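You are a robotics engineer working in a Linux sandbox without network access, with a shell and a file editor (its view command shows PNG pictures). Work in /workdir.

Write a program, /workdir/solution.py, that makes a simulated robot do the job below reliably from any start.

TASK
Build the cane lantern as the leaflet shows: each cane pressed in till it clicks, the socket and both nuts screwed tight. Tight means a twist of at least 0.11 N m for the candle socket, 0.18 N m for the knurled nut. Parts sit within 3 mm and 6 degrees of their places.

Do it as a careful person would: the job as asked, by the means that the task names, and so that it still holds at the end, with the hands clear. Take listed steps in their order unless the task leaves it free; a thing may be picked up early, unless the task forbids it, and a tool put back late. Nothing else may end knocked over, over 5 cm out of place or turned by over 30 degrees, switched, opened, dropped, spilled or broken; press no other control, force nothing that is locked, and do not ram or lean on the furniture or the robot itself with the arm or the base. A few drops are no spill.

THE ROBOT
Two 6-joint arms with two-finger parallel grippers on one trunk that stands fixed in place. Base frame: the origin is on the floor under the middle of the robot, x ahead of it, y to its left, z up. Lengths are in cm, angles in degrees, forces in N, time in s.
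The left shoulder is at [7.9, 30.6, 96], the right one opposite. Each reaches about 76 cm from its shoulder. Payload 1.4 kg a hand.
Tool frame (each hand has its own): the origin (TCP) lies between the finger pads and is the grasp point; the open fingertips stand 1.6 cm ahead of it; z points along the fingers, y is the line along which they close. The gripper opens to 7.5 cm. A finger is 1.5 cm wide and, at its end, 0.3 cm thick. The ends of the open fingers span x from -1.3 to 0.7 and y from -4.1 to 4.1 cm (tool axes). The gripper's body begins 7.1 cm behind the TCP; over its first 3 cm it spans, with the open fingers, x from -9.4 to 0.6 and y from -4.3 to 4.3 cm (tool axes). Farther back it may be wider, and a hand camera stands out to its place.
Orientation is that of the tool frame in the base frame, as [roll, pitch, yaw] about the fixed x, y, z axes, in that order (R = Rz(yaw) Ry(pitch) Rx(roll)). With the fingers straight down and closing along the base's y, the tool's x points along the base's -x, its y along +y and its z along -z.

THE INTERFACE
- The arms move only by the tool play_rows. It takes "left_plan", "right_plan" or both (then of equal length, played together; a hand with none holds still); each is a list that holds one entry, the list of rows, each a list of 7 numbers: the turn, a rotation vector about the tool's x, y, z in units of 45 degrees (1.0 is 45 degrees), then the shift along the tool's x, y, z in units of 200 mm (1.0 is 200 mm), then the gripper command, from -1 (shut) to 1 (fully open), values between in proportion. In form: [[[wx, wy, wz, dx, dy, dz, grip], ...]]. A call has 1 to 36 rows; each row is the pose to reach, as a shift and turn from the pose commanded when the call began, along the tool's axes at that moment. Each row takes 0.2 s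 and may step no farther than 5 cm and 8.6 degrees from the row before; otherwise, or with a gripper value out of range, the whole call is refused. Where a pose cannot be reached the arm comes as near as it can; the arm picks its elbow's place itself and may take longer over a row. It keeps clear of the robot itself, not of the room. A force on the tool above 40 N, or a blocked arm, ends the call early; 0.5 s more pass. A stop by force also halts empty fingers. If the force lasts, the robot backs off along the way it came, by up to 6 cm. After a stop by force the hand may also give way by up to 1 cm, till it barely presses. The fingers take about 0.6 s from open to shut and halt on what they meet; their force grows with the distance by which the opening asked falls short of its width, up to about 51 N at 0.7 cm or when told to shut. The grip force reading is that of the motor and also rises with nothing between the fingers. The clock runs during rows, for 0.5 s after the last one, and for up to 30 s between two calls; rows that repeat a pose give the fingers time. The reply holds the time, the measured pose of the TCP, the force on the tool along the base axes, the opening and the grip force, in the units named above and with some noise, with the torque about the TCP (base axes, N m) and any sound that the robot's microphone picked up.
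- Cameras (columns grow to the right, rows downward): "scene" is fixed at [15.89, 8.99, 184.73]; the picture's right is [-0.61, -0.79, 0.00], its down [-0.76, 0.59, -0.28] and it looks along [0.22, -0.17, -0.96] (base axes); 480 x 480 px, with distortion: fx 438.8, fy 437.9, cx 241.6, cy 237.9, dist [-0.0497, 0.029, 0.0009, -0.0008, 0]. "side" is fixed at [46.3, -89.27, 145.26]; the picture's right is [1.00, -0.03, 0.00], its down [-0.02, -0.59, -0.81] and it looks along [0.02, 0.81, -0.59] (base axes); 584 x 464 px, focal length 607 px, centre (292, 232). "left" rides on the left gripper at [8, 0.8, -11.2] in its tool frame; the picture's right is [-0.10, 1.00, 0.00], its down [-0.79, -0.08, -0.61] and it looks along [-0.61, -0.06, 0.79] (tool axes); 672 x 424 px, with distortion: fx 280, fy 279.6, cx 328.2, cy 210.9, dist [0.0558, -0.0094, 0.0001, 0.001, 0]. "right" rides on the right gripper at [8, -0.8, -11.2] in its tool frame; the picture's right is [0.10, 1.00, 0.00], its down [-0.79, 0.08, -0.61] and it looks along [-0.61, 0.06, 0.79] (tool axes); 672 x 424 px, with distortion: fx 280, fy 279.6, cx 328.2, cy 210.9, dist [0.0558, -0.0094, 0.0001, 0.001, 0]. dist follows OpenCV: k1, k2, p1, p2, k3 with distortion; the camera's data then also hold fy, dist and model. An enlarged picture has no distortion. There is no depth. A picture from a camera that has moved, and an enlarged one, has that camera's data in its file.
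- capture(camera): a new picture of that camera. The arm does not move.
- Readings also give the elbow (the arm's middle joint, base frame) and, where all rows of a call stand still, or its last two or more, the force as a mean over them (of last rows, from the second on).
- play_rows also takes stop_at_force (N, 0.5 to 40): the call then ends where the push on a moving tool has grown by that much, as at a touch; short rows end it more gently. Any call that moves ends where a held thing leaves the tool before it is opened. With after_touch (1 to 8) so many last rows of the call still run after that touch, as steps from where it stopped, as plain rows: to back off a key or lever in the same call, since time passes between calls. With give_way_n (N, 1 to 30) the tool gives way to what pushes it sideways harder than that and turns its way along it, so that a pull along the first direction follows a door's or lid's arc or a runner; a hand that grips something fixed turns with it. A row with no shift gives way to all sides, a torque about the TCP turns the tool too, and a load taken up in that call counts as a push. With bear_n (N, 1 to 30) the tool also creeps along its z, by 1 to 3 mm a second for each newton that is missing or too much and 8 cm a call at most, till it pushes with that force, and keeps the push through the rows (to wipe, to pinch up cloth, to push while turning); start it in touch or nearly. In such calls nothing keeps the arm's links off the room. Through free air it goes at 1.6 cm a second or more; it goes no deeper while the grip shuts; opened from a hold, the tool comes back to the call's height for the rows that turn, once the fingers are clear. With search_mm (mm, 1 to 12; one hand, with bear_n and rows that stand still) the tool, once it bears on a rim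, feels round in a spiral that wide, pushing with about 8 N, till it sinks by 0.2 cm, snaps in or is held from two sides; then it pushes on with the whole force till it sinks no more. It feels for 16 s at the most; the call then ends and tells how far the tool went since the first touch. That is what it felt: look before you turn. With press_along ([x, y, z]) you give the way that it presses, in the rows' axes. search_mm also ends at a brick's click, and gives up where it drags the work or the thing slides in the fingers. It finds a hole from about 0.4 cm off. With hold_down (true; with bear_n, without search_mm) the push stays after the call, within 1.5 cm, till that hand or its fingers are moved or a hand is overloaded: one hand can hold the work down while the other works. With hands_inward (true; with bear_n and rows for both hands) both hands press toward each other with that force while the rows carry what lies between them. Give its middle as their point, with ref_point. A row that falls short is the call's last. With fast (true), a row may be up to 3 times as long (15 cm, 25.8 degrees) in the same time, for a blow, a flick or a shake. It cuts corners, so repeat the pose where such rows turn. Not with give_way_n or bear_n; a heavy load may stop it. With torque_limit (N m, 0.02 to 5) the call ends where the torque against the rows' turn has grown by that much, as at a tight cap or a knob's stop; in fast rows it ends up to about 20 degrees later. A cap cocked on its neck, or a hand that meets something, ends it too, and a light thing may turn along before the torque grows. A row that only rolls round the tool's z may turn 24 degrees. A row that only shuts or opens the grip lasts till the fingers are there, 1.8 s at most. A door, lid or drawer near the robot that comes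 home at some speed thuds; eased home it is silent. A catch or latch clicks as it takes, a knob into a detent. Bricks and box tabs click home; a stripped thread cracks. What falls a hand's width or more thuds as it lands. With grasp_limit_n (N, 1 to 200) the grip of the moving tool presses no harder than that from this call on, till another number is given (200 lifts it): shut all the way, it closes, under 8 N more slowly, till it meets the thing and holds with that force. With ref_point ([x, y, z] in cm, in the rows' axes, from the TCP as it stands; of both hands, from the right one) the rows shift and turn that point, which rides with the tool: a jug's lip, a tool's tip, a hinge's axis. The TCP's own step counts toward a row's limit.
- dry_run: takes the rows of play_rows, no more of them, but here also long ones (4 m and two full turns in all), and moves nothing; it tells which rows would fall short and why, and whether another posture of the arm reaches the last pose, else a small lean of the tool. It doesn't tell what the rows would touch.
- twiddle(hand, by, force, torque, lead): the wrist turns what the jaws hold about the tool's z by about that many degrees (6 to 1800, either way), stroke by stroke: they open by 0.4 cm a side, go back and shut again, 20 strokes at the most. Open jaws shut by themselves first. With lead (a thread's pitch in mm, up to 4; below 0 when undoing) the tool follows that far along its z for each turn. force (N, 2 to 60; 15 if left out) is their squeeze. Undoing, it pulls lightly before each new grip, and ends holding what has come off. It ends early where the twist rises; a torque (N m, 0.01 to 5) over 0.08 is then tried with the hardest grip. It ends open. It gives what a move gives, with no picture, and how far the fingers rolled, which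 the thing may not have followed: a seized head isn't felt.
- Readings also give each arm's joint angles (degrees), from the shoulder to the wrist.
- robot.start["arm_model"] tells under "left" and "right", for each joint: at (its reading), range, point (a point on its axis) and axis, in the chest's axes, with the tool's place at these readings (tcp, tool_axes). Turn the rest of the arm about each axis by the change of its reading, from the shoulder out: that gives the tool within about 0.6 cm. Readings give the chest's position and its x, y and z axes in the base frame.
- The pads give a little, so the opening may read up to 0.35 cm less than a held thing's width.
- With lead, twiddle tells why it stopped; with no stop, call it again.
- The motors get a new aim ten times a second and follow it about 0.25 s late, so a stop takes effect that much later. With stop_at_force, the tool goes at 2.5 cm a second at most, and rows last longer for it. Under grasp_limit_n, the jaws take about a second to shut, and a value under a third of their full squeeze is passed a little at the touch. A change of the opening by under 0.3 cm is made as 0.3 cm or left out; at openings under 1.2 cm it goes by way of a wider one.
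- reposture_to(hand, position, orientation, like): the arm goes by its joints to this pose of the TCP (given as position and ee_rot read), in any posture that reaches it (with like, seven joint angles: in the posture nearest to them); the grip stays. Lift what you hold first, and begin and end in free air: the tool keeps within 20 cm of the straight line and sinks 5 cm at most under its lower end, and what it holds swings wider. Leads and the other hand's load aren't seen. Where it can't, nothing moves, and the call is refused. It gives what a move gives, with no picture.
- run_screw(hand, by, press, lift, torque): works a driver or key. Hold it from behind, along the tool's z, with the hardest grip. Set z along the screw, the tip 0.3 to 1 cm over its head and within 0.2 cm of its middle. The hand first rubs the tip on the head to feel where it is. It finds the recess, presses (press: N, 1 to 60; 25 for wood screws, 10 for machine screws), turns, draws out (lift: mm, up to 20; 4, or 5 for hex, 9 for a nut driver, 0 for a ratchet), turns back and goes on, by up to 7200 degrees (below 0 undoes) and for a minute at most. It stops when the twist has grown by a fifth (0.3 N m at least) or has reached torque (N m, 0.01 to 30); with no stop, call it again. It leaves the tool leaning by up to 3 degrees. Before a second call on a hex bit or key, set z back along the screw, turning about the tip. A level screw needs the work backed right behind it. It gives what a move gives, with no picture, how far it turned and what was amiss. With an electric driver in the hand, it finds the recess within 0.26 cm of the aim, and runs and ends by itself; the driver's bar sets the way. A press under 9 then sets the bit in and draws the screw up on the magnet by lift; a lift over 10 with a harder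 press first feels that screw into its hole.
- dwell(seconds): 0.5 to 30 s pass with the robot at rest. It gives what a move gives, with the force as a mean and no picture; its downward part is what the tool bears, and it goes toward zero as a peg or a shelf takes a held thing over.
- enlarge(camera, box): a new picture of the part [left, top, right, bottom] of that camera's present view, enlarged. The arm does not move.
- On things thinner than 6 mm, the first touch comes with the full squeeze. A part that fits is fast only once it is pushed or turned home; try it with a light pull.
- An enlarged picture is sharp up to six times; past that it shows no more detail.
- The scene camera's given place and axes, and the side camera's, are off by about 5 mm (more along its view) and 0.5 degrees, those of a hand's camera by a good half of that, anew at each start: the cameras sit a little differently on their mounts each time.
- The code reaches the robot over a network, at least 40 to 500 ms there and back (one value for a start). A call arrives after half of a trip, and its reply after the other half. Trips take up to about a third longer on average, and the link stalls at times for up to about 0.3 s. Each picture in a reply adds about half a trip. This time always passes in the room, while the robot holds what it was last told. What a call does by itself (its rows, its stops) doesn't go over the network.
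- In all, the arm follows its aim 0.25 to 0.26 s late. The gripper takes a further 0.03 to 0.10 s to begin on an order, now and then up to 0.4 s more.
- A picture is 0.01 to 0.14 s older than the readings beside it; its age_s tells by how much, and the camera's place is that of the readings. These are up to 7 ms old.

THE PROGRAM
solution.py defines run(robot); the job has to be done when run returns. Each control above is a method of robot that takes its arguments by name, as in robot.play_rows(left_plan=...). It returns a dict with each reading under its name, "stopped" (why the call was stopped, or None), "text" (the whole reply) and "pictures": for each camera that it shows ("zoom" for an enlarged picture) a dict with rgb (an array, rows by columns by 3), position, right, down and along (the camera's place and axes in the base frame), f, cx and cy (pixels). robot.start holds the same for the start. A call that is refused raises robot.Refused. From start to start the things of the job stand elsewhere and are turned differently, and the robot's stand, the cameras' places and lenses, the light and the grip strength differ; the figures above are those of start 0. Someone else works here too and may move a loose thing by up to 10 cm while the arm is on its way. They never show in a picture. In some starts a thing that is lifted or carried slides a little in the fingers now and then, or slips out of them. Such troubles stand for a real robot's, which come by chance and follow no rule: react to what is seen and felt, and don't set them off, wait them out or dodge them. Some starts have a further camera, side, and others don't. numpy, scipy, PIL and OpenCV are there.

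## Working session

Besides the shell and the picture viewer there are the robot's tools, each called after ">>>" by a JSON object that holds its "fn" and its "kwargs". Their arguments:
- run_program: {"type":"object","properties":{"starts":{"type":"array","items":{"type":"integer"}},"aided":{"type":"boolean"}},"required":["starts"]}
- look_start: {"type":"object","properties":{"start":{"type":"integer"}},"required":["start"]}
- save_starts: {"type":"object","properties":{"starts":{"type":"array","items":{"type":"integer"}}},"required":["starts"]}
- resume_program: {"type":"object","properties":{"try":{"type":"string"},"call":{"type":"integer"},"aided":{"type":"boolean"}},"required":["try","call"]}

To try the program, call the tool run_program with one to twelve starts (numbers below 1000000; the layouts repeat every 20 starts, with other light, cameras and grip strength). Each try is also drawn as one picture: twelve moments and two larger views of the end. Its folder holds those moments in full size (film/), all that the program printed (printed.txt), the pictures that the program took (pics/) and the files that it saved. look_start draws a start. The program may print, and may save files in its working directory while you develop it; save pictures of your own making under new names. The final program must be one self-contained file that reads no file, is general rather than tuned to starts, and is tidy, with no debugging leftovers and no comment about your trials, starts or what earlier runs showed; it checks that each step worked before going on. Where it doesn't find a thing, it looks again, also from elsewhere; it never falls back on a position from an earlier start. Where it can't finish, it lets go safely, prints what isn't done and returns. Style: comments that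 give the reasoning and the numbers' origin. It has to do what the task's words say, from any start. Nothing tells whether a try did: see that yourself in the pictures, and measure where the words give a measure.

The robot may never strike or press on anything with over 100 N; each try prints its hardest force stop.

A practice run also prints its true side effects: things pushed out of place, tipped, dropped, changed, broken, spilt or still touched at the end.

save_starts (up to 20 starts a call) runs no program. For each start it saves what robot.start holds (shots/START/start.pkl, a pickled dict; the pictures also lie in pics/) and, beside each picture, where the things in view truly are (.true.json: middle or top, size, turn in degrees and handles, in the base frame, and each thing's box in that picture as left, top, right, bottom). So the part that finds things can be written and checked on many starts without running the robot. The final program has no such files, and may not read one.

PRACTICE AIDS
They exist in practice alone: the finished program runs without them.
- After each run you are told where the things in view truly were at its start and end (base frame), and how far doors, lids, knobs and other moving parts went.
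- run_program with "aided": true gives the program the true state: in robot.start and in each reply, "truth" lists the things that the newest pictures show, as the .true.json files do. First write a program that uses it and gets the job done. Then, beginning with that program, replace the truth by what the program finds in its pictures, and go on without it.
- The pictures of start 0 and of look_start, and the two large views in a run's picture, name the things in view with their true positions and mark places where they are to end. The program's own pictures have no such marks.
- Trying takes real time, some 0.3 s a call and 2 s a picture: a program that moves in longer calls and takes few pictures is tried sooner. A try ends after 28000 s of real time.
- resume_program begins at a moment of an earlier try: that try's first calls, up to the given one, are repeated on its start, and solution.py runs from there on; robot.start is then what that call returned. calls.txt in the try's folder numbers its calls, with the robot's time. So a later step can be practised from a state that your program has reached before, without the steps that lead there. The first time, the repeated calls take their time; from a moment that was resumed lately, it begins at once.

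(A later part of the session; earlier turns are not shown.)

```bash
cd /workdir && cat src/h_hands.py
```

```text
# ---------------------------------------------------------------- choosing how to hold a part

LEANS = (0, 10, 20, 30, 38, 45, 50, 53, 60)  # leaning forward reaches farther, but sees and steers less well
Plan = namedtuple('Plan', 'cost arm take put')  # take and put are poses of the hand


class Planner:
    """Weighs the ways in which a hand can get at a part: by reach, room and a free line of sight."""

    def __init__(self, bench):
        self.bench = bench

    def cost(self, arm, hand, opening, barrels, rise):
        """What it costs to have the hand at this pose and to come and go by way of the pose rise above it."""
        pinch = carried(hand, PINCH)
        roll = wrapped(heading_of(hand) - bearing(pinch - arm.shoulder))
        if abs(roll) > 112:
            return np.inf
        slack = arm.slack(hand)
        if slack < 0 or arm.slack(raised(hand, rise)) < 0:
            return np.inf
        points = np.vstack([hand_points(opening), hand_points(round(opening - 1.3, 1))])
        bulk = carried(hand, points)
        beside = barrels[flat_distance(barrels[:, :3], pinch) > barrels[:, 2]]
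        around = beside[beside[:, 4] > bulk[:, 2].min()]
        way = [hand] + self.bench.climb(arm, raised(hand, rise), self.bench.headroom(), points)[:-1]
        room = min(min(clearance(carried(T, points), around) for T in way), bulk[points[:, 2] < -5, 2].min() - self.bench.table)
        if room < 0.2:
            return np.inf
        eye = carried(raised(hand, rise), arm.seat[:3, 3])
        below = pinch - np.linspace(0, min(pinch[2] - self.bench.table - 0.5, 6), 5)[:, None] * UP
        sight = hidden(eye, below, around) + hidden(eye, beyond(eye, below, self.bench.table), beside)
        return max(0, 15 - slack) / 8 + abs(roll) / 75 + 2 * max(0, 1.3 - room) ** 2 + sight

    def ways(self, arm, name, pose, hold, rise):
        """The costs and hand poses of one hold on a part at pose, for each turn at which the part looks the same."""
        grasp = grasp_of(name)
        here = name in self.bench.poses and flat_distance(self.bench.poses[name][:3, 3], pose[:3, 3]) < 0.1
        barrels = self.bench.barrels([] if here else [name], near=pose[:3, 3])
        hands = [pose @ upright(0, yaw) @ hold for yaw in np.arange(0, 359, grasp.period or 7.5)]
        swing = bearing(pose[:3, 3] - arm.shoulder)
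        hands.sort(key=lambda hand: wrapped(heading_of(hand) - swing))
        return [(self.cost(arm, hand, grasp.opening, barrels, rise), hand) for hand in hands]

    def best_way(self, *how):
        return min(self.ways(*how), key=lambda way: way[0])

    def stroke(self, *how):
        """The best arc for screwing, clockwise from above: its cost, the hand at its start, and its angle."""
        ways, best = self.ways(*how), (np.inf, None, 0)
        for first, last in product(range(len(ways)), repeat=2):
            if 4 <= first - last <= 18:
                angle = 7.5 * (first - last)
                cost = max(way[0] for way in ways[last:first + 1]) + 150 / angle
                best = min(best, (cost, ways[first][1], angle), key=lambda arc: arc[0])
        return best

    @staticmethod
    def holds(name, lean):
        grasp = grasp_of(name)
        return [pinching(grasp.pinch + grasp.tip * UP, heading, lean) for heading in grasp.headings]

    def plan(self, name, start, end, most_lean, arms=None, screwed=False):
        """The cheapest way to bring a part from one pose to another, or None.  It has to stay upright, so the
        hand leans alike at both."""
        best = Plan(np.inf, None, None, None)
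        for lean, arm in product([lean for lean in LEANS if lean <= most_lean], arms or self.bench.arms):
            for hold in self.holds(name, lean) if lean_cost(lean) < best.cost else ():
                take = self.best_way(arm, name, start, hold, rise_over(name))
                if take[0] + lean_cost(lean) < best.cost:
                    put = (self.stroke if screwed else self.best_way)(arm, name, end, hold, rise_over(name))
                    best = min(best, Plan(take[0] + put[0] + lean_cost(lean), arm, take[1], put[1]), key=lambda p: p.cost)
        return best if best.arm else None

    def free_places(self, radius, without, gap):
        """Places on the table where a thing of this radius has a gap to all else."""
        top = self.bench.top_view
        inside = (top.distance_to(~top.top | ~top.likely) > radius + 1.5) & (np.abs(top.grid[..., 1]) < 50)
        places = top.along_ray(top.grid[::4, ::4][inside[::4, ::4]], 0) - self.bench.scene_error
        places[:, 2] = self.bench.table
        barrels = self.bench.barrels(without)
        return places[(flat_distance(places[:, None], barrels[:, :3]) - barrels[:, 2]).min(1) > radius + gap]


def lean_cost(lean):
    return (lean / 22) ** 2


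def rise_over(name):
    """How far above its grip the hand has to be for the fingertips to clear the part."""
    return SHAPES[kind_of(name)].height - grasp_of(name).tip + 2


# ---------------------------------------------------------------- taking and putting

class Hands:
    """The motions that all steps are made of.  A hand pose that is planned on a thing goes along with it."""

    def __init__(self, bench):
        self.bench = bench

    def approach(self, arm, name, marker, hand):
        """Hover over a part, look at the thing that marks its place, and come down with the fingers open."""
        bench, grasp, rise = self.bench, grasp_of(name), rise_over(name)
        planned = levelled(bench.poses[marker], bench.table)
        bench.travel(arm, raised(hand, rise), grasp.opening)
        bench.spot(arm, marker, 1.5)
        moved = bench.poses[marker] @ inv(planned) @ hand
        if flat_distance(moved[:3, 3], hand[:3, 3]) > 1.5:
            raise Setback('the %s has shifted, so its grasp is planned anew' % marker)
        hand = frame(moved[:3, 3], rot((heading_of(moved) - heading_of(hand)) * UP) @ hand[:3, :3]) @ frame([0, -arm.middle, 0])
        arm.move(raised(hand, rise), speed=3)
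        arm.name = name
        for height in [h for h in (2.0, 1.0, 0.4) if h < rise] + [0.0]:
            arm.steer(raised(hand, height))

    @staticmethod
    def has_hold(arm):
        return -0.5 < arm.width - grasp_of(arm.name).width < 0.3

    def close_on(self, arm, pose):
        """Shut the fingers on a part at pose.  They draw it into their middle plane."""
        arm.grip(0, grasp_of(arm.name).force)
        if not self.has_hold(arm):
            raise Lost(arm.name)
        arm.origin, arm.held = (arm.pose, pose), inv(arm.pose) @ pose
        arm.held[1, 3] += arm.middle - self.pinch_in_hand(arm)[1]

    @staticmethod
    def pinch_in_hand(arm):
        grasp = grasp_of(arm.name)
        pinches = [carried(arm.held @ upright(0, yaw), grasp.pinch + grasp.tip * UP) for yaw in np.arange(0, 359, grasp.period or 360)]
        return min(pinches, key=lambda point: np.linalg.norm(point - PINCH))

    @staticmethod
    def lift(arm, shape, height):
        arm.load, arm.weight = shape, grasp_of(arm.name).weight
        arm.move(raised(arm.pose, height), speed=4)

    def look_in_hand(self, arm):
        """Measure how the load sits in the fingers, with a wider search if it seems to have slid.  Only the part
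        of its outline that has bare table behind it is trusted."""
        guess, about = arm.pose @ arm.held, arm.pose @ frame(PINCH)
        view = arm.look(carried(guess, arm.load.hull(1.5)))
        shape = arm.load + self.bench.screens_round(levelled(guess, guess[2, 3]), material=arm.load.barrels[0][5])
        fit, wide = Fit(view, shape, guess, IN_HAND, 0.5, about), Fit(view, shape, guess, SLID, 1.5, about)
        if wide.support > max(fit.support + 0.1, 0.7):
            fit = wide
        if fit.support > 0.55:
            arm.held = inv(arm.pose) @ fit.pose
        if fit.support > 0.7 and not grasp_of(arm.name).period:
            arm.middle += 0.5 * (self.pinch_in_hand(arm)[1] - arm.middle)
        return fit.support

    @staticmethod
    def holding_at(arm, hand, place):
        """The pose nearest to hand that has the load stand at place, or at a turn of it that looks the same."""
        load, period = inv(place) @ hand @ arm.held, grasp_of(arm.name).period
        yaw = bearing((rot(np.degrees(np.cross(load[:3, 2], UP))) @ load[:3, :3])[:, 0])
        return place @ upright(0, yaw - wrapped(yaw, period) if period else yaw) @ inv(arm.held)

    def let_go(self, arm):
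        arm.grip(grasp_of(arm.name).opening)
        name, arm.name, arm.load = arm.name, None, None
        arm.move(raised(arm.pose, rise_over(name)), speed=5)

    def set_down(self, arm, hand, place):
        """Stand the load on the table, which may be half a centimetre from where it is thought to be."""
        name, shape, goal = arm.name, arm.load, self.holding_at(arm, hand, place)
        self.bench.travel(arm, raised(goal, 1.8))
        self.look_in_hand(arm)
        goal = self.holding_at(arm, hand, place)
        arm.steer(raised(goal, 1.0))
        self.feel_down(arm, goal, 0.9, -1.0)
        arm.weight = 0.0
        arm.steer(raised(arm.pose, -0.1), learn=False)
        self.bench.poses[name], self.bench.shapes[name] = levelled(arm.pose @ arm.held, self.bench.table), shape
        self.let_go(arm)

    @staticmethod
    def height_over(arm, goal):
        return carried(arm.pose, arm.tip[:3, 3])[2] - carried(goal, arm.tip[:3, 3])[2]

    def feel_down(self, arm, goal, start, end):
        """Sink from start to end above goal, or till the tool no longer follows.  Returns the height reached."""
        for height in np.linspace(start, end, int(np.ceil((start - end) / 0.35)) + 1)[1:]:
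            arm.steer(raised(goal, height), learn=False)
            if self.height_over(arm, goal) > height + 0.3:
                break
        return self.height_over(arm, goal)

    def aim(self, arm, marker, hand, seat):
        """The hand's pose for the load in its seat.  The camera rides with the load, so the arm's errors cancel out."""
        self.bench.spot(arm, marker, 1.0)
        return self.holding_at(arm, hand, self.bench.poses[marker] @ frame(seat))

    def look_ahead(self, arm, marker, hand, seat):
        """Make sure from on high that the thing that is to take the load is still there."""
        bench = self.bench
        high = bench.climb(arm, self.holding_at(arm, hand, bench.poses[marker] @ frame(seat)), bench.headroom())[-1]
        places = [frame(high[:3, 3] - back * toward(heading_of(high)), high[:3, :3]) for back in (0, 3, 6, 9)]
        views = [arm.view_from(T, arm.width) for T in places]
        rim = carried(bench.poses[marker], bench.shapes[marker].hull(0))
        shown = [view.shows(view.project(rim)).mean() - 0.05 * k - (arm.slack(T) < 0) for k, (view, T) in enumerate(zip(views, places))]
        bench.travel(arm, places[np.argmax(shown)])
        bench.spot(arm, marker, 2.5)

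    def line_up(self, arm, marker, hand, seat, mouth, hover):
        """Bring the load to just over the mouth of its seat, with a look before and after the last descent."""
        self.bench.travel(arm, raised(self.holding_at(arm, hand, self.bench.poses[marker] @ frame(seat)), hover))
        goal = self.aim(arm, marker, hand, seat)
        for height in [hover - 0.4] + [mouth + 1.3] * (hover > mouth + 2) + [mouth + 0.8]:
            arm.steer(raised(goal, height))
        return self.aim(arm, marker, hand, seat)

    def sink(self, arm, goal, start, rest):
        """Go down from start above goal, with a light push if the load stops short of rest.  Returns its height."""
        arm.settle(raised(goal, start))
        height = self.feel_down(arm, goal, start, -0.3)
        for force in (3, 5, 5, 5):
            if height < rest + 0.1:
                break
            arm.press(raised(goal, height - 0.1), force)
            before, height = height, self.height_over(arm, goal)
            if force == 5 and before - height < 0.1:
                break
        return height

    def sound_mouth(self, arm, goal, mouth):
        """Set the load down beside its seat's middle, on the mouth, to learn its true height in the hand.

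        The picture tells its direction from the camera well, so it is corrected along that line.
        """
        beside = nudged(goal, np.r_[0.7 * toward(heading_of(goal) + 90), 0, 0, 0])
        arm.settle(raised(beside, mouth + 0.6), within=0.15)
        arm.press(raised(beside, self.feel_down(arm, beside, mouth + 0.6, mouth - 0.8) - 0.1), 3)
        error, sight = self.height_over(arm, goal) - mouth, arm.held[:3, 3] - arm.seat[:3, 3]
        arm.steer(raised(beside, mouth + error + 1.2), learn=False)
        arm.held = nudged(arm.held, np.r_[error * sight / -(goal[2, :3] @ sight), 0, 0, 0])

    def lower_into(self, arm, marker, hand, seat, fitting, hover):
        """Start the load in its seat.  Returns the hand's pose for the load right home."""
        bench, depth, arm.heard = self.bench, fitting.mouth - fitting.rest, ''
        self.look_ahead(arm, marker, hand, seat)
        # Should the pictures mislead, later attempts try round about the place that they tell.  They tell
        # least along the line of sight.
        for ahead, aside in ((0, 0), (0, 0), (0.2, 0), (-0.2, 0), (0, 0.15), (0, -0.15), (0.4, 0), (-0.4, 0)):
            bench.travel(arm, bench.backdrop(arm, raised(self.holding_at(arm, hand, bench.poses[marker] @ frame(seat)), hover)))
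            self.look_in_hand(arm)
            goal = self.line_up(arm, marker, hand, seat, fitting.mouth, hover)
            if depth < 0.5:  # too shallow to tell in from out by the pictures' heights
                self.sound_mouth(arm, goal, fitting.mouth)
                goal = self.aim(arm, marker, hand, seat)
                arm.steer(raised(goal, fitting.mouth + 0.7))
            offset = ahead * toward(heading_of(goal)) + aside * toward(heading_of(goal) + 90)
            goal = nudged(goal, np.r_[offset, 0, 0, 0])
            height = self.sink(arm, goal, fitting.mouth + 0.35, fitting.rest)
            if height < fitting.rest + min(0.5, depth / 2):
                return goal
            arm.steer(raised(goal, height), learn=False)
            arm.move(raised(goal, hover), speed=3)
        raise Setback('the %s would not go in' % arm.name)

    @staticmethod
    def snap_in(arm, goal):
        """Press a cane home.  Its click comes at 13 to 18 N."""
        for force in (9, 13, 16, 19, 23, 28):
            if 'snap' not in arm.heard:
                arm.press(goal, force)
        arm.steer(goal, learn=False)
        return 'snap' in arm.heard

    @staticmethod
    def turn(arm, hand, first, last, press=0.0, **options):
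        """Swing the hand clockwise, from first to last degrees past this pose, about the upright axis between its
        pads, and press down along it."""
        axis = frame(carried(hand, PINCH + [0, arm.middle, 0]))
        angles = np.linspace(first, last, int(np.ceil(abs(last - first) / 7.6)) + 1)
        rows = [arm.sprung(arm.as_read(axis @ upright(0, -angle) @ inv(axis) @ hand), -press * UP, PINCH) for angle in angles]
        arm.play(arm.line(arm.command, rows[0], 4) + rows[1:] + rows[-1:], **options)

    def screw(self, arm, hand, angle, piece, idle):
        """One stroke, in pieces so that the lantern is not swung far once the part is down.  True if it is down.

        idle collects the twists read in free turns: they are the wrist's own friction.
        """
        for first in np.arange(0, angle, piece):
            self.turn(arm, hand, first, min(first + piece, angle), press=7, torque_limit=0.15)
            if arm.reply['stopped'] or arm.twist > np.median(idle) + 0.1:
                return True
            idle.append(arm.twist)
        return False

    def pull_tight(self, arm, hand, twist):
        """Inch on till the twist read has reached the one given.  Returns the most that it reached.

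        The foot alone would turn along at about 0.16 N m; pressed down with 12 N it holds three times that.
        """
        most = 0.0
        for first in range(0, 30, 2):
            self.turn(arm, hand, first, first + 2, press=12)
            most = max(most, arm.twist)
            if most > twist:
                break
        return most
```

```bash
cd /workdir && cat src/i_build.py; cat dev_hooks.py; cat t23.py ed.py
```

```text
# ---------------------------------------------------------------- the job

THREAD_PITCH = 0.125
HALVES = (range(1, 7), range(8, 14))  # the stations on either side of the line through the posts


class Builder:
    """The leaflet's steps.  Each can be begun again after a setback."""

    def __init__(self, robot):
        self.arms = [Arm(robot, side) for side in ('right', 'left')]
        self.bench = Bench(robot, self.arms)
        self.planner, self.hands = Planner(self.bench), Hands(self.bench)
        self.fitted = {}  # the parts on the lantern, with their seats in its frame
        self.racked = {arm.side: list(range(6)) for arm in self.arms}
        self.halves = None
        self.thread_left = {}  # how far each screwed part is reckoned to stand above its seat

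    # Keeping the books

    def loose(self):
        return [name for name in LOOSE if name not in self.fitted]

    def note_fitted(self, name, seat):
        self.fitted[name] = seat
        shape = BARE_FOOT
        for station in HOLES:
            if 'cane %d' % station not in self.fitted:
                shape += FOOT_HOLE.at(STATIONS[station])
        for part, place in self.fitted.items():
            added = SHAPES[kind_of(part)].at(place)
            shape += added.as_screen() if kind_of(part) in ('socket', 'candle', 'glass', 'nut') else added
        self.bench.shapes['foot'] = shape

    def note_racked(self, side, places):
        self.racked[side], self.bench.shapes[side + ' rack'] = places, rack_with(places)

    def seat_of(self, name, station=None):
        return FITTINGS[kind_of(name)].seat * UP + (0 if station is None else STATIONS[station])

    def on_lantern(self, seat):
        return levelled(self.bench.poses['foot'], self.bench.table) @ frame(seat)

    # Making room

    def strain(self, places, yaw):
        """How hard the arms would have to stretch for a lantern at each of these places.

        With the fingers nearly upright they reach about 46 cm for screwing and 50 cm for pressing; within 36 cm
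        of the trunk they have little room.
        """
        stations = places[:, None] + carried(upright(0, yaw), STATIONS)
        right, left = (flat_distance(stations, arm.shoulder) for arm in self.arms)
        centre = np.min([flat_distance(places, arm.shoulder) for arm in self.arms], 0)
        posts = np.minimum(right, left)[:, list(POSTS)].max(1)
        canes = np.min([np.maximum(right[:, a].max(1), left[:, b].max(1)) for a, b in (HALVES, HALVES[::-1])], 0)
        cramped = 36 - flat_distance(places, np.zeros(3))
        return sum((excess.clip(0) / 3.5) ** 2 for excess in (centre - 45, posts - 46, canes - 50, cramped))

    def in_the_way(self, places):
        """For each loose part, whether it stands too near a lantern at each of these places."""
        return {name: flat_distance(places, self.bench.poses[name][:3, 3]) < PLATE_RADIUS + SHAPES[kind_of(name)].radius + 2
                for name in self.loose()}

    def place_foot(self):
        """Stand the foot where both arms can work on it, clearing as few things away as may be."""
        bench = self.bench
        bench.look_out('foot')
        start = levelled(bench.poses['foot'], bench.table)
        places = self.planner.free_places(PLATE_RADIUS, ['foot'] + self.loose(), 5)
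        crowd = sum(self.in_the_way(places).values())
        sites = [(cost, upright(place, yaw)) for yaw in range(0, 180, 15)
                 for cost, place in zip(self.strain(places, yaw) + 1.2 * crowd + 0.8, places) if cost < 8]
        sites.sort(key=lambda site: site[0])
        staying = self.strain(start[None, :3, 3], bearing(start[:3, 0]))[0]
        for cost, site in sites[:60]:
            if cost > staying:
                return
            blockers = [name for name, near in self.in_the_way(site[:3, 3]).items() if near]
            with bench.leaving_out(blockers):
                if not self.plan_foot(site):
                    continue
            for name in blockers:
                self.shift(name, site)
            bench.look_out('foot')
            plan = self.plan_foot(site)
            if plan:
                self.take('foot', plan)
                return self.hands.set_down(plan.arm, plan.put, site)
        raise Setback('there is no place for the foot')

    def plan_foot(self, site):
        return self.planner.plan('foot', levelled(self.bench.poses['foot'], self.bench.table), site, 45)

    def shift(self, name, site):
        """Move a loose part to a free place within easy reach and clear of the lantern's site."""
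        self.bench.look_out(name)
        start = levelled(self.bench.poses[name], self.bench.table)
        for place in self.parking_places(name, start, site):
            plan = self.planner.plan(name, start, place, 60)
            if plan:
                self.take(name, plan)
                return self.hands.set_down(plan.arm, plan.put, place)
        raise Setback('the %s cannot be got at' % name)

    def parking_places(self, name, start, site):
        radius = SHAPES[kind_of(name)].radius
        places = self.planner.free_places(radius, [name], 3)
        places = places[flat_distance(places, site[:3, 3]) > PLATE_RADIUS + radius + 4]
        barrels = np.vstack([self.bench.barrels([name]), [*site[:2, 3], PLATE_RADIUS, 0, 0]])
        gap = (flat_distance(places[:, None], barrels[:, :3]) - barrels[:, 2]).min(1) - radius
        reach = flat_distance(places, self.bench.nearest_arm(start[:3, 3]).shoulder)
        cost = (np.abs(reach - 40) - 5).clip(0) / 3 + (7 - gap).clip(0) / 2 + flat_distance(places, start[:3, 3]) / 20
        return [frame(place, start[:3, :3]) for place in places[np.argsort(cost)[:40:2]]]

    # Taking a part and fitting it

    def take(self, name, plan):
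        bench = self.bench
        self.hands.approach(plan.arm, name, name, plan.take)
        self.hands.close_on(plan.arm, bench.poses[name])
        del bench.poses[name]
        self.hands.lift(plan.arm, bench.shapes[name], 2.5)

    def fetch(self, name, seat):
        """Take a loose part in a hold that suits its seat, first bringing it nearer if there is none."""
        bench, screwed = self.bench, FITTINGS[kind_of(name)].twist > 0
        for most_lean in (20 if screwed else 30, 45):
            bench.look_out(name)
            plan = self.planner.plan(name, levelled(bench.poses[name], bench.table), self.on_lantern(seat), most_lean, screwed=screwed)
            if plan:
                self.take(name, plan)
                return plan
            if most_lean < 45:
                self.shift(name, bench.poses['foot'])
        raise Setback('the %s cannot be brought to its place' % name)

    def hover_over(self, name, seat):
        """The height over its seat at which a part clears all that stands under it."""
        radius, lantern = SHAPES[kind_of(name)].radius, self.bench.shapes['foot']
        tops = [b[4] for b in lantern.barrels + lantern.screens if flat_distance(seat, b[:3]) < radius + b[2]]
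        return max(FITTINGS[kind_of(name)].mouth, max(tops) - seat[2]) + 1.5

    def fit(self, name, station=None):
        """Put a part in its place.  One that is screwed gets its first turn before it is let go."""
        seat, fitting, hands = self.seat_of(name, station), FITTINGS[kind_of(name)], self.hands
        plan = self.fetch(name, seat)
        arm = plan.arm
        goal = hands.lower_into(arm, 'foot', plan.put, seat, fitting, self.hover_over(name, seat))
        resting = raised(goal, hands.height_over(arm, goal))
        if fitting.twist:
            hold = inv(self.on_lantern(seat)) @ plan.put
            angle = self.planner.stroke(arm, name, self.on_lantern(seat), hold, rise_over(name))[2]
            hands.screw(arm, resting, angle, 67.5, [0.05])
            self.thread_left[name] = fitting.rest - THREAD_PITCH * angle / 360
            resting = arm.pose
        arm.steer(resting, learn=False)
        hands.let_go(arm)
        self.note_fitted(name, seat)

    def fit_cane(self, side):
        """Press the nearest cane of an arm's rack into the farthest free hole of its half, so that none of
        them stands in the camera's way."""
        bench, hands, rack = self.bench, self.hands, side + ' rack'
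        arm = next(arm for arm in self.arms if arm.side == side)
        free = [k for k in self.halves[side] if 'cane %d' % k not in self.fitted]
        station = max(free, key=lambda k: flat_distance(self.on_lantern(STATIONS[k])[:3, 3], arm.shoulder))
        name, seat, place = 'cane %d' % station, self.seat_of('cane', station), min(self.racked[side])
        start = levelled(bench.poses[rack], bench.table) @ frame(RACK_PLACES[place])
        plan = self.planner.plan(name, start, self.on_lantern(seat), 45, [arm])
        if not plan:
            raise Setback('a cane is out of reach')
        hands.approach(arm, name, rack, plan.take)
        hands.close_on(arm, bench.poses[rack] @ frame(RACK_PLACES[place]))
        self.note_racked(side, [k for k in self.racked[side] if k != place])
        hands.lift(arm, CANE, RACK_TOP + 1)
        goal = hands.lower_into(arm, 'foot', plan.put, seat, FITTINGS['cane'], self.hover_over(name, seat))
        if not hands.snap_in(arm, goal):
            raise Setback('a cane did not click')
        hands.let_go(arm)
        self.note_fitted(name, seat)

    def share_out_holes(self):
        def stretch(halves):
            return max(flat_distance(carried(self.bench.poses['foot'], STATIONS[half]), arm.shoulder).max()
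                       for arm, half in zip(self.arms, halves))
        self.halves = dict(zip(('right', 'left'), min((HALVES, HALVES[::-1]), key=stretch)))

    def tighten(self, name):
        """Screw a part down stroke by stroke.  Pressing on it keeps the foot from turning along."""
        bench, hands, seat = self.bench, self.hands, self.fitted[name]
        grasp, fitting = grasp_of(name), FITTINGS[kind_of(name)]
        options = [(*self.planner.stroke(arm, name, self.on_lantern(seat), self.planner.holds(name, lean)[0], rise_over(name)), arm, lean)
                   for arm in self.arms for lean in LEANS[:6]]
        cost, hand, angle, arm, _ = min(options, key=lambda option: option[0] + lean_cost(option[4]))
        if hand is None:
            raise Setback('the %s is out of reach' % name)
        hand = raised(hand, 0.2)  # pressing sinks the fingertips that much, and rubbing on the ring would pass for twist
        hold = inv(self.on_lantern(seat)) @ hand @ frame([0, -arm.middle, 0])
        hands.approach(arm, name, 'foot', raised(hand, self.thread_left[name]))
        idle, down = [0.05], False
        for _ in range(int(3500 / angle)):
            arm.grip(0, 200 if down else 30)
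            if not hands.has_hold(arm):
                raise Setback('the fingers missed the %s' % name)
            start = bench.poses['foot'] @ frame(seat) @ hold
            start = raised(start, hands.height_over(arm, start))
            if down:
                # The readings scatter by 0.04 N m, so the twist is taken well past the one asked.
                down, twist = False, hands.pull_tight(arm, start, np.median(idle) + 1.3 * fitting.twist + 0.1)
                if twist - np.median(idle) > fitting.twist + 0.06:
                    arm.steer(arm.pose, learn=False)
                    return hands.let_go(arm)
            else:
                down = hands.screw(arm, start, angle, 67.5 if self.thread_left[name] > 0.2 else 22.5, idle)
            turned = wrapped(heading_of(start) - heading_of(arm.pose))
            self.thread_left[name] = max(0.0, self.thread_left[name] - THREAD_PITCH * turned / 360)
            arm.steer(arm.pose, learn=False)
            arm.grip(grasp.opening)
            bench.spot(arm, 'foot', 1.5)
            start = raised(bench.poses['foot'] @ frame(seat) @ hold, self.thread_left[name])
            hands.turn(arm, raised(start, 0.5), wrapped(heading_of(start) - heading_of(arm.pose)), 0)
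            arm.steer(start)
        raise Setback('the %s does not get tight' % name)

    # Setbacks

    def put_back(self, arm):
        """Return the load to where it was taken."""
        hand, pose = arm.origin
        if kind_of(arm.name) != 'cane':
            return self.hands.set_down(arm, hand, levelled(pose, self.bench.table))
        rack = arm.side + ' rack'
        place = int(np.argmin(flat_distance(carried(self.bench.poses[rack], RACK_PLACES), pose[:3, 3])))
        goal = self.hands.lower_into(arm, rack, hand, RACK_PLACES[place], INTO_RACK, INTO_RACK.mouth + 1.5)
        arm.steer(goal, learn=False)
        self.note_racked(arm.side, self.racked[arm.side] + [place])
        self.hands.let_go(arm)

    def recover(self, setback):
        """Get both hands empty and clear, and find again whatever is not where it was."""
        for arm in self.arms:
            if arm.load:
                arm.grip(arm.opening)
            if arm.load and self.hands.has_hold(arm):
                arm.move(raised(arm.pose, 2.5), speed=3)
                self.put_back(arm)
            elif arm.name:
                self.hands.let_go(arm)
        lantern_lost = 'foot' not in self.bench.poses or isinstance(setback, Lost) and setback.name == 'foot'
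        if isinstance(setback, Lost) or any(name not in self.bench.poses for name in ['foot'] + self.loose()):
            self.bench.survey(['foot'] * lantern_lost + self.loose())
        if lantern_lost:
            self.bench.look_out('foot')

    def attempt(self, step):
        """Try a step up to five times.  Returns the last setback if it never worked."""
        setback = None
        for _ in range(5):
            try:
                if setback:
                    self.recover(setback)
                step()
                return None
            except (Setback, self.bench.robot.Refused) as trouble:
                setback = trouble
        return setback

    def prepare(self):
        self.bench.poses.clear()
        self.bench.survey(list(self.bench.shapes))
        self.bench.calibrate()

    def steps(self):
        return [('finding the parts', self.prepare), ('the foot', self.place_foot),
                ('the socket', lambda: self.fit('socket')), ('tightening the socket', lambda: self.tighten('socket')),
                ('the candle', lambda: self.fit('candle')), ('the glass', lambda: self.fit('glass')),
                ('sharing', self.share_out_holes),
                *[('a cane', lambda side=side: self.fit_cane(side)) for side in ('right', 'left') for _ in range(6)],
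                ('the ring', lambda: self.fit('ring')),
                ('nut 1', lambda: self.fit('nut 1', 0)), ('tightening nut 1', lambda: self.tighten('nut 1')),
                ('nut 2', lambda: self.fit('nut 2', 7)), ('tightening nut 2', lambda: self.tighten('nut 2'))]

# ======================================================= DEV HOOKS
import pickle,base64,time,sys,traceback
np.set_printoptions(precision=2,suppress=True,linewidth=200)
class D: n=0;pic=0;plays=[];t=0;truth=None;ck=0;save=True
def log(*a):
    with open('log.txt','a') as f: print('[%d %.0fs]'%(D.n,D.t),*a,file=f)
def fm(T): return '%s yaw %.1f tilt %.1f'%(T[:3,3],bearing(T[:3,0]),tilt_of(T))
class Spy:
    def __init__(s,r): s.r=r;s.start=r.start;s.Refused=r.Refused
    def __getattr__(s,k):
        def call(**kw):
            rep=getattr(s.r,k)(**kw);D.n+=1;D.t=rep.get('time',D.t);D.truth=rep.get('truth',D.truth)
            extra={a:b for a,b in rep.items() if not a.startswith(('left_','right_','chest')) and a not in('time','text','pictures','truth') and b is not None and 'joints allow' not in a and k not in('enlarge','capture')}
            if extra: log('  ',k,extra)
            return rep
        return call
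def overlay(fit):
    im=fit.view.rgb[...,::-1].copy()
    for c in fit.view.fingers:
        p=fit.view.project(c);cv2.polylines(im,[np.int32(p[ConvexHull(p).vertices])],True,(255,128,0),1)
    if hasattr(fit,'on_edge'):
      for p,o in zip(fit.pixels,fit.on_edge): cv2.circle(im,tuple(np.int32(p*16)),12,(0,255,0) if o else (0,0,255),-1,cv2.LINE_AA,4)
    return im
_fi=Fit.__init__
def _fit(s,view,shape,*a,**k):
    _fi(s,view,shape,*a,**k);D.pic+=1;nm='f%04d_%d.jpg'%(D.n,D.pic)
    log('   fit',nm,'r%.1f'%shape.radius,'sup %.2f n %d'%(s.support,s.count),'step',s.step)
    if D.save: cv2.imwrite(nm,overlay(s),[cv2.IMWRITE_JPEG_QUALITY,80])
Fit.__init__=_fit
_pl=Arm.play
def _play(s,commands,*a,**k):
    q0=s.q.copy();r=_pl(s,commands,*a,**k)
    D.plays.append((s.side,D.n,q0,[s.solve(c)[0] for c in commands[-4:]],s.solve(s.read)[0],s.q.copy(),k));return r
Arm.play=_play
def shot(robot,cam,pts,name):
    v=View(robot.start0['pictures'][cam]) if hasattr(robot,'start0') and 0 else D.cams.get(cam)
    if v is None: return
    p=robot.enlarge(camera=cam,box=v.box_round(pts))['pictures']['zoom'];cv2.imwrite('s%04d_%s.jpg'%(D.n,name),p['rgb'][...,::-1])
def checkpoint(obj,name):
    import io
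    class P(pickle.Pickler):
        def persistent_id(s,o): return 'robot' if isinstance(o,Spy) else None
        def reducer_override(s,o):
            if type(o).__name__ in CLS and not isinstance(o,type): return (dict,(),None,None,iter([('__cls',type(o).__name__),('__d',{k:v for k,v in o.__dict__.items() if k not in('_tones','warm','green','light')})]))
            return NotImplemented
    b=io.BytesIO();P(b).dump((obj,D.n,D.cams));import zlib;open('ck_%s.pkl'%name,'wb').write(zlib.compress(b.getvalue(),1));log('CHECKPOINT',name,'call',D.n)
CLS=('Bench','Arm','Shape','View','TopView','Builder','Grasp','Hold','Calibration','Hands','Planner')
def restore(robot,path):
    import io,zlib
    class U(pickle.Unpickler):
        def persistent_load(s,i): return robot
    memo={}
    def fix(o):
        if id(o) in memo: return memo[id(o)]
        if isinstance(o,dict) and '__cls' in o:
            c=globals()[o['__cls']];n=c.__new__(c);memo[id(o)]=n;n.__dict__.update({k:fix(v) for k,v in o['__d'].items()})
            if c is View:n._tones=None
            if c is Shape and not hasattr(n,'block'): n.block=None
            return n
        if isinstance(o,dict): return {k:fix(v) for k,v in o.items()}
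        if isinstance(o,(list,tuple)): return type(o)(fix(v) for v in o)
        return o
    raw=U(io.BytesIO(zlib.decompress(open(path,'rb').read()))).load();obj,D.n,D.cams=fix(raw);return obj
def dev_run(body):
    def run(robot):
        spy=Spy(robot);D.cams={c:View(p) for c,p in robot.start.get('pictures',{}).items() if c in('scene','side')};D.truth=robot.start.get('truth')
        try: body(spy)
        except Exception: log(traceback.format_exc())
        pickle.dump(D.plays,open('plays.pkl','wb'))
    return run
def tr(name):
    for t in D.truth or []:
        if t['name']==name: return {k:v for k,v in t.items() if k not in('name','box','size','foot_top_z')}
def sync(h,robot,n):
    D.n=n
    for a in h.arms: a.take_readings(robot.start);a.command=a.read.copy();a.opening=a.width;a.load=None
def ty(n): return (tr(n) or {}).get('yaw')

def _wrap(cls,name,before=None,after=None):
    f=getattr(cls,name);static=isinstance(cls.__dict__[name],staticmethod)
    def g(*a,**k):
        if before: log(name+'>',*before(*a,**k))
        r=f(*a,**k)
        if after: log('  '+name,*after(r,*a,**k))
        return r
    setattr(cls,name,staticmethod(g) if static else g)
TN={'foot':'lantern foot','ring':'lantern ring','socket':'candle socket','candle':'short candle','glass':'lantern glass','cane':'lantern cane','nut':'knurled nut'}
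def tnear(name,p):
    c=[t for t in D.truth or [] if t['name']==TN.get(kind_of(name),name)]
    if not c: return ''
    t=min(c,key=lambda t:flat_distance(t['centre'],p));return 'TRUE %s z%s yaw %s tilt %s'%(t['centre'][:2],t['foot_top_z'],t['yaw'],t['tilt'])
def _miss(arm,goal): return gap_to(goal@arm.tip,arm.pose@arm.tip)
_wrap(Arm,'steer',after=lambda r,s,goal,**k:('z %.2f'%(goal@s.tip)[2,3],'miss',_miss(s,goal)))
_wrap(Arm,'press',after=lambda r,s,goal,F:(F,'z %.2f'%(goal@s.tip)[2,3],'miss',_miss(s,goal),'F',s.reply[s.side+'_contact_force']))
_wrap(Arm,'grip',after=lambda r,s,*a:(a,'width',s.width))
_wrap(Bench,'spot',after=lambda r,s,arm,name,*a:(name,fm(s.poses[name]),tnear(name,s.poses[name][:3,3])))
_wrap(Hands,'look_in_hand',after=lambda r,s,arm,*a:(arm.name,'sup %.2f'%r,fm(arm.pose@arm.held),'pinch',s.pinch_in_hand(arm),'mid %.2f'%arm.middle,tnear(arm.name,arm.pose[:3,3])))
_wrap(Hands,'approach',before=lambda s,arm,name,marker,hand:(arm.side,name,hand[:3,3],'heading %.0f lean %.0f'%(heading_of(hand),180-tilt_of(hand))))
_wrap(Hands,'lower_into',before=lambda s,arm,marker,hand,*a:(arm.side,arm.name,hand[:3,3],'heading %.0f lean %.0f'%(heading_of(hand),180-tilt_of(hand))),after=lambda r,s,arm,*a:('height %.2f'%s.height_over(arm,r),))
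_wrap(Hands,'turn',after=lambda r,arm,hand,a,b,**k:('z %.2f'%carried(arm.pose,PINCH)[2],'%.0f-%.0f'%(a,b),k.get('press',''),'lag %.1f'%wrapped(heading_of(arm.pose)-heading_of(hand)+b),'off',carried(arm.pose,PINCH)-carried(hand,PINCH),'M %.2f'%arm.twist))
def drive(robot,B,first=0,last=99):
    for i,(what,step) in enumerate(B.steps()):
        if first<=i<=last:
            log('=== STEP',i,what);D.save=i>0;r=B.attempt(step)
            if r: log('GAVE UP',i,what,r);print('GAVE UP',i,what,r);return
            checkpoint(B,'%02d'%i)
    for a in B.arms: B.bench.park(a)
    log('ALL DONE');print('ALL DONE')
def resume(robot,run,step):
    B=restore(robot,glob.glob('/workdir/runs/%s_*/ck_%02d.pkl'%(run,step))[0])
    B.__dict__.setdefault('thread_left',{})
    for s in B.racked: B.bench.shapes[s+' rack']=rack_with(B.racked[s])
    for n in LOOSE: B.bench.shapes[n]=SHAPES[kind_of(n)]
    for n,s in list(B.fitted.items()): B.note_fitted(n,s)
    return B
import glob

def peek(arm,name):
    p=carried(arm.pose,PINCH);arm.look(p+np.array([[.3,.3,.3],[-.3,-.3,-.3],[.3,-.3,0],[-.3,.3,0]])*2)
    f=tr('lantern foot') or {};post=''
    if f: post=np.array(f['centre'][:2])+6.2*toward(np.array([0,180])+f['yaw'])[:,:2]
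    log('   PEEK',tnear(name,p),'posts',str(post).replace('\n',''),'est',(arm.pose@arm.held)[:3,3] if arm.held is not None else '')

def things():
    return '; '.join('%s %s z%s y%s t%s'%(t['name'].split()[-1],t['centre'][:2],t['foot_top_z'][0],t['yaw'],t['tilt']) for t in D.truth or [] if 'cane' not in t['name'] or t['tilt']>5 or abs(t['foot_top_z'][0]-74.6)>.3)
_wrap(Builder,'recover',before=lambda s,e:('SETBACK',repr(e),[(a.side,a.name,a.width,a.reply['stopped']) for a in s.arms],''.join(l.split(', in ')[1].split()[0]+'>' for l in traceback.format_tb(e.__traceback__) if ', in g' not in l)))
_wrap(Bench,'scene_views',after=lambda r,s:())
_rd=Bench.read_off
def _read_off(s,views,names,error):
    if s.top_view is not None and D.truth: s.robot.capture(camera='scene');log('  TRUTH',things())
    r=_rd(s,views,names,error);log('  found',{k:(round(T[0,3],1),round(T[1,3],1),round(bearing(T[:,0]))) for k,T in r[1].items()});return r
Bench.read_off=_read_off
_wrap(Calibration,'discord',after=lambda r,s:('%.1f'%r,len(s.sightings)))
_wrap(Hands,'sink',after=lambda r,s,arm,*a:(arm.name,'%.2f'%r))
_sm=Hands.sound_mouth
def _sound(s,arm,*a):
    h=arm.held.copy();_sm(s,arm,*a);log('  sounded',arm.name,(arm.held-h)[:3,3])
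Hands.sound_mouth=_sound
from lib import *
L=pickle.load(open('tmp/layouts.pkl','rb'));st=pickle.load(open('shots/0/start.pkl','rb'))
def mk(k):
    B=Builder(FakeRobot(st));b=B.bench;P,top,grid,b.others=L[k];b.poses=dict(P)
    tv=TopView.__new__(TopView);tv.top=top;tv.grid=grid;tv.table=74;tv.eye=np.array([15.9,9,184.7]);tv.likely=np.min([flat_distance(grid,a.shoulder) for a in B.arms],0)<76;b.top_view=tv
    b.look_out=lambda n:None
    out=[]
    def d(p,n): return '%s:%s%d/%.1f'%(n[0]+n[-1],p.arm.side[0],round(180-tilt_of(p.take)),p.cost)
    def take(name,plan): out.append(d(plan,name));plan.arm.name=name;del b.poses[name]
    def set_down(arm,put,place): b.poses[arm.name]=place;out.append('->(%.0f,%.0f,%.0f)'%(*place[:2,3],bearing(place[:,0])))
    B.take=take;B.hands.set_down=set_down
    return B,out
for k in map(int,sys.argv[1:]):
    t=time.time();B,out=mk(k);b=B.bench
    try:
        B.place_foot();out.append('|')
        for n in('socket','candle','glass'):
            s=B.seat_of(n);B.fetch(n,s);B.note_fitted(n,s)
        B.share_out_holes();out.append('|')
        for arm in B.arms:
            side=arm.side;rack=side+' rack'
            for i in range(6):
                free = [k for k in B.halves[side] if 'cane %d' % k not in B.fitted]
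                station = max(free, key=lambda k: flat_distance(B.on_lantern(STATIONS[k])[:3, 3], arm.shoulder))
                name, seat, place = 'cane %d' % station, B.seat_of('cane', station), min(B.racked[side])
                start = levelled(b.poses[rack], b.table) @ frame(RACK_PLACES[place])
                p = B.planner.plan(name, start, B.on_lantern(seat), 45, [arm]);out.append('%d/%.0f'%(round(180-tilt_of(p.take)),p.cost) if p else 'NONE')
                B.racked[side].remove(place);b.shapes[rack] = rack_with(B.racked[side]);B.note_fitted(name,seat)
        out.append('|')
        for n,st_ in(('ring',None),('nut 1',0),('nut 2',7)):
            s=B.seat_of(n,st_);B.fetch(n,s);B.note_fitted(n,s)
    except Setback as e: out.append('FAIL '+str(e))
    print(k,*out,'%.0fs'%(time.time()-t),flush=True)
def sub(path, old, new, count=1):
    s=open(path).read()
    assert old in s, (path, old[:70])
    open(path,'w').write(s.replace(old,new,count))
def between(path, a, b, new):
    s=open(path).read(); i=s.index(a); j=s.index(b,i) if b else len(s)
    open(path,'w').write(s[:i]+new+s[j:])
```

```bash
cd /workdir && cat lib.py && python3 - <<'E'
import pickle,numpy as np
np.set_printoptions(precision=1,suppress=True)
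L=pickle.load(open('tmp/layouts.pkl','rb'))
for k in range(20):
    P=L[k][0]
    print(k,{n[:1]+n[-1]:(round(T[0,3]),round(T[1,3])) for n,T in P.items()})
E
```

```text
import glob,pickle,sys,time,json
for _f in sorted(glob.glob('/workdir/src/[a-x]_*.py')): exec(compile(open(_f).read(),_f,'exec'))
np.set_printoptions(precision=2,suppress=True,linewidth=160)
def overlay(fit,im=None):
    im=fit.view.rgb[...,::-1].copy() if im is None else im
    for c in fit.view.fingers:
        p=fit.view.project(c);cv2.polylines(im,[np.int32(p[ConvexHull(p).vertices])],True,(255,128,0),1)
    if hasattr(fit,'on_edge'):
      for p,o in zip(fit.pixels,fit.on_edge): cv2.circle(im,tuple(np.int32(p*16)),12,(0,255,0) if o else (0,0,255),-1,cv2.LINE_AA,4)
    return im
class FakeRobot:
    def __init__(s,st): s.start=st
def scatter(series,xr,yr,title='',size=(440,300)):
    im=np.full((size[1],size[0],3),255,np.uint8);X=lambda x:int((x-xr[0])/(xr[1]-xr[0])*size[0]);Y=lambda y:int((yr[1]-y)/(yr[1]-yr[0])*size[1])
    cv2.line(im,(0,Y(0)),(size[0],Y(0)),(150,)*3);cv2.line(im,(X(0),0),(X(0),size[1]),(150,)*3);cv2.rectangle(im,(0,0),(size[0]-1,size[1]-1),(0,0,0))
    for (xs,ys),c in zip(series,[(255,0,0),(0,0,255),(0,160,0),(0,0,0)]):
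        for x,y in zip(xs,ys): cv2.circle(im,(X(x),Y(y)),2,c,-1)
    cv2.putText(im,'%s x%s y%s'%(title,xr,yr),(4,14),0,.45,(0,0,0));return im
0 {'lk': (49, 23), 'rk': (49, -39), 'ft': (51, -15), 'rg': (51, 6), 'st': (61, -27), 'n1': (70, 18), 'n2': (64, 21), 'ce': (35, -7), 'gs': (35, -20)}
1 {'lk': (50, 33), 'rk': (49, -29), 'ft': (51, -4), 'rg': (45, 21), 'st': (35, -16), 'n1': (68, 34), 'n2': (66, 3), 'ce': (57, -23), 'gs': (68, -6)}
2 {'lk': (49, 33), 'rk': (49, -29), 'ft': (53, 1), 'rg': (38, 22), 'st': (50, -13), 'n1': (37, 4), 'n2': (56, 17), 'ce': (48, -39), 'gs': (78, -25)}
3 {'lk': (44, 23), 'rk': (44, -39), 'ft': (51, -12), 'rg': (44, 10), 'st': (31, -22), 'n1': (52, 31), 'n2': (37, -6), 'ce': (29, -8), 'gs': (48, -30)}
4 {'lk': (44, 43), 'rk': (44, -19), 'ft': (51, 5), 'rg': (38, 28), 'st': (37, -29), 'n1': (62, 33), 'n2': (54, 56), 'ce': (34, 9), 'gs': (60, -30)}
5 {'lk': (50, 33), 'rk': (49, -29), 'ft': (53, 1), 'rg': (43, 21), 'st': (37, 6), 'n1': (45, 41), 'n2': (65, -4), 'ce': (58, -23), 'gs': (48, -13)}
6 {'lk': (49, 28), 'rk': (50, -34), 'ft': (60, -16), 'rg': (57, 12), 'st': (39, -4), 'n1': (64, 34), 'n2': (34, 3), 'ce': (46, -14), 'gs': (39, -44)}
7 {'lk': (49, 43), 'rk': (49, -19), 'ft': (63, -4), 'rg': (48, 28), 'st': (39, 2), 'n1': (65, 26), 'n2': (31, 21), 'ce': (42, -11), 'gs': (42, -29)}
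8 {'lk': (50, 28), 'rk': (49, -34), 'ft': (48, -7), 'rg': (42, 15), 'st': (37, -23), 'n1': (56, 20), 'n2': (34, 3), 'ce': (44, -24), 'gs': (63, -22)}
9 {'lk': (49, 28), 'rk': (49, -34), 'ft': (49, -5), 'rg': (43, 15), 'st': (54, -20), 'n1': (55, 13), 'n2': (65, -15), 'ce': (42, -25), 'gs': (64, 3)}
10 {'lk': (44, 23), 'rk': (44, -39), 'ft': (53, -13), 'rg': (43, 10), 'st': (31, -18), 'n1': (38, -16), 'n2': (42, 30), 'ce': (68, -30), 'gs': (62, 4)}
11 {'lk': (49, 33), 'rk': (50, -29), 'ft': (54, 2), 'rg': (41, 22), 'st': (50, -15), 'n1': (38, 4), 'n2': (68, 13), 'ce': (68, 3), 'gs': (53, -36)}
12 {'lk': (45, 28), 'rk': (44, -34), 'ft': (53, -3), 'rg': (46, 16), 'st': (50, -19), 'n1': (51, 34), 'n2': (34, 20), 'ce': (50, -26), 'gs': (38, -20)}
13 {'lk': (39, 43), 'rk': (40, -19), 'ft': (36, 12), 'rg': (34, 30), 'st': (30, -9), 'n1': (50, 12), 'n2': (54, 42), 'ce': (53, -19), 'gs': (57, -28)}
14 {'lk': (54, 23), 'rk': (54, -39), 'ft': (54, -9), 'rg': (50, 10), 'st': (46, -49), 'n1': (69, -17), 'n2': (48, 31), 'ce': (49, -26), 'gs': (73, -5)}
15 {'lk': (49, 33), 'rk': (49, -29), 'ft': (46, 2), 'rg': (44, 20), 'st': (54, -18), 'n1': (62, 27), 'n2': (75, 37), 'ce': (58, -1), 'gs': (63, -8)}
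16 {'lk': (54, 23), 'rk': (55, -39), 'ft': (55, -14), 'rg': (49, 9), 'st': (40, -24), 'n1': (68, -22), 'n2': (76, 22), 'ce': (53, -48), 'gs': (56, -30)}
17 {'lk': (49, 33), 'rk': (49, -29), 'ft': (48, 1), 'rg': (42, 21), 'st': (37, -14), 'n1': (65, -10), 'n2': (35, -6), 'ce': (72, 7), 'gs': (51, -18)}
18 {'lk': (55, 38), 'rk': (54, -24), 'ft': (48, 4), 'rg': (47, 24), 'st': (51, -15), 'n1': (76, 34), 'n2': (59, 32), 'ce': (59, -34), 'gs': (68, 2)}
19 {'lk': (39, 43), 'rk': (39, -19), 'ft': (51, 9), 'rg': (37, 31), 'st': (57, -13), 'n1': (52, 48), 'n2': (63, 39), 'ce': (28, -24), 'gs': (28, 18)}
```

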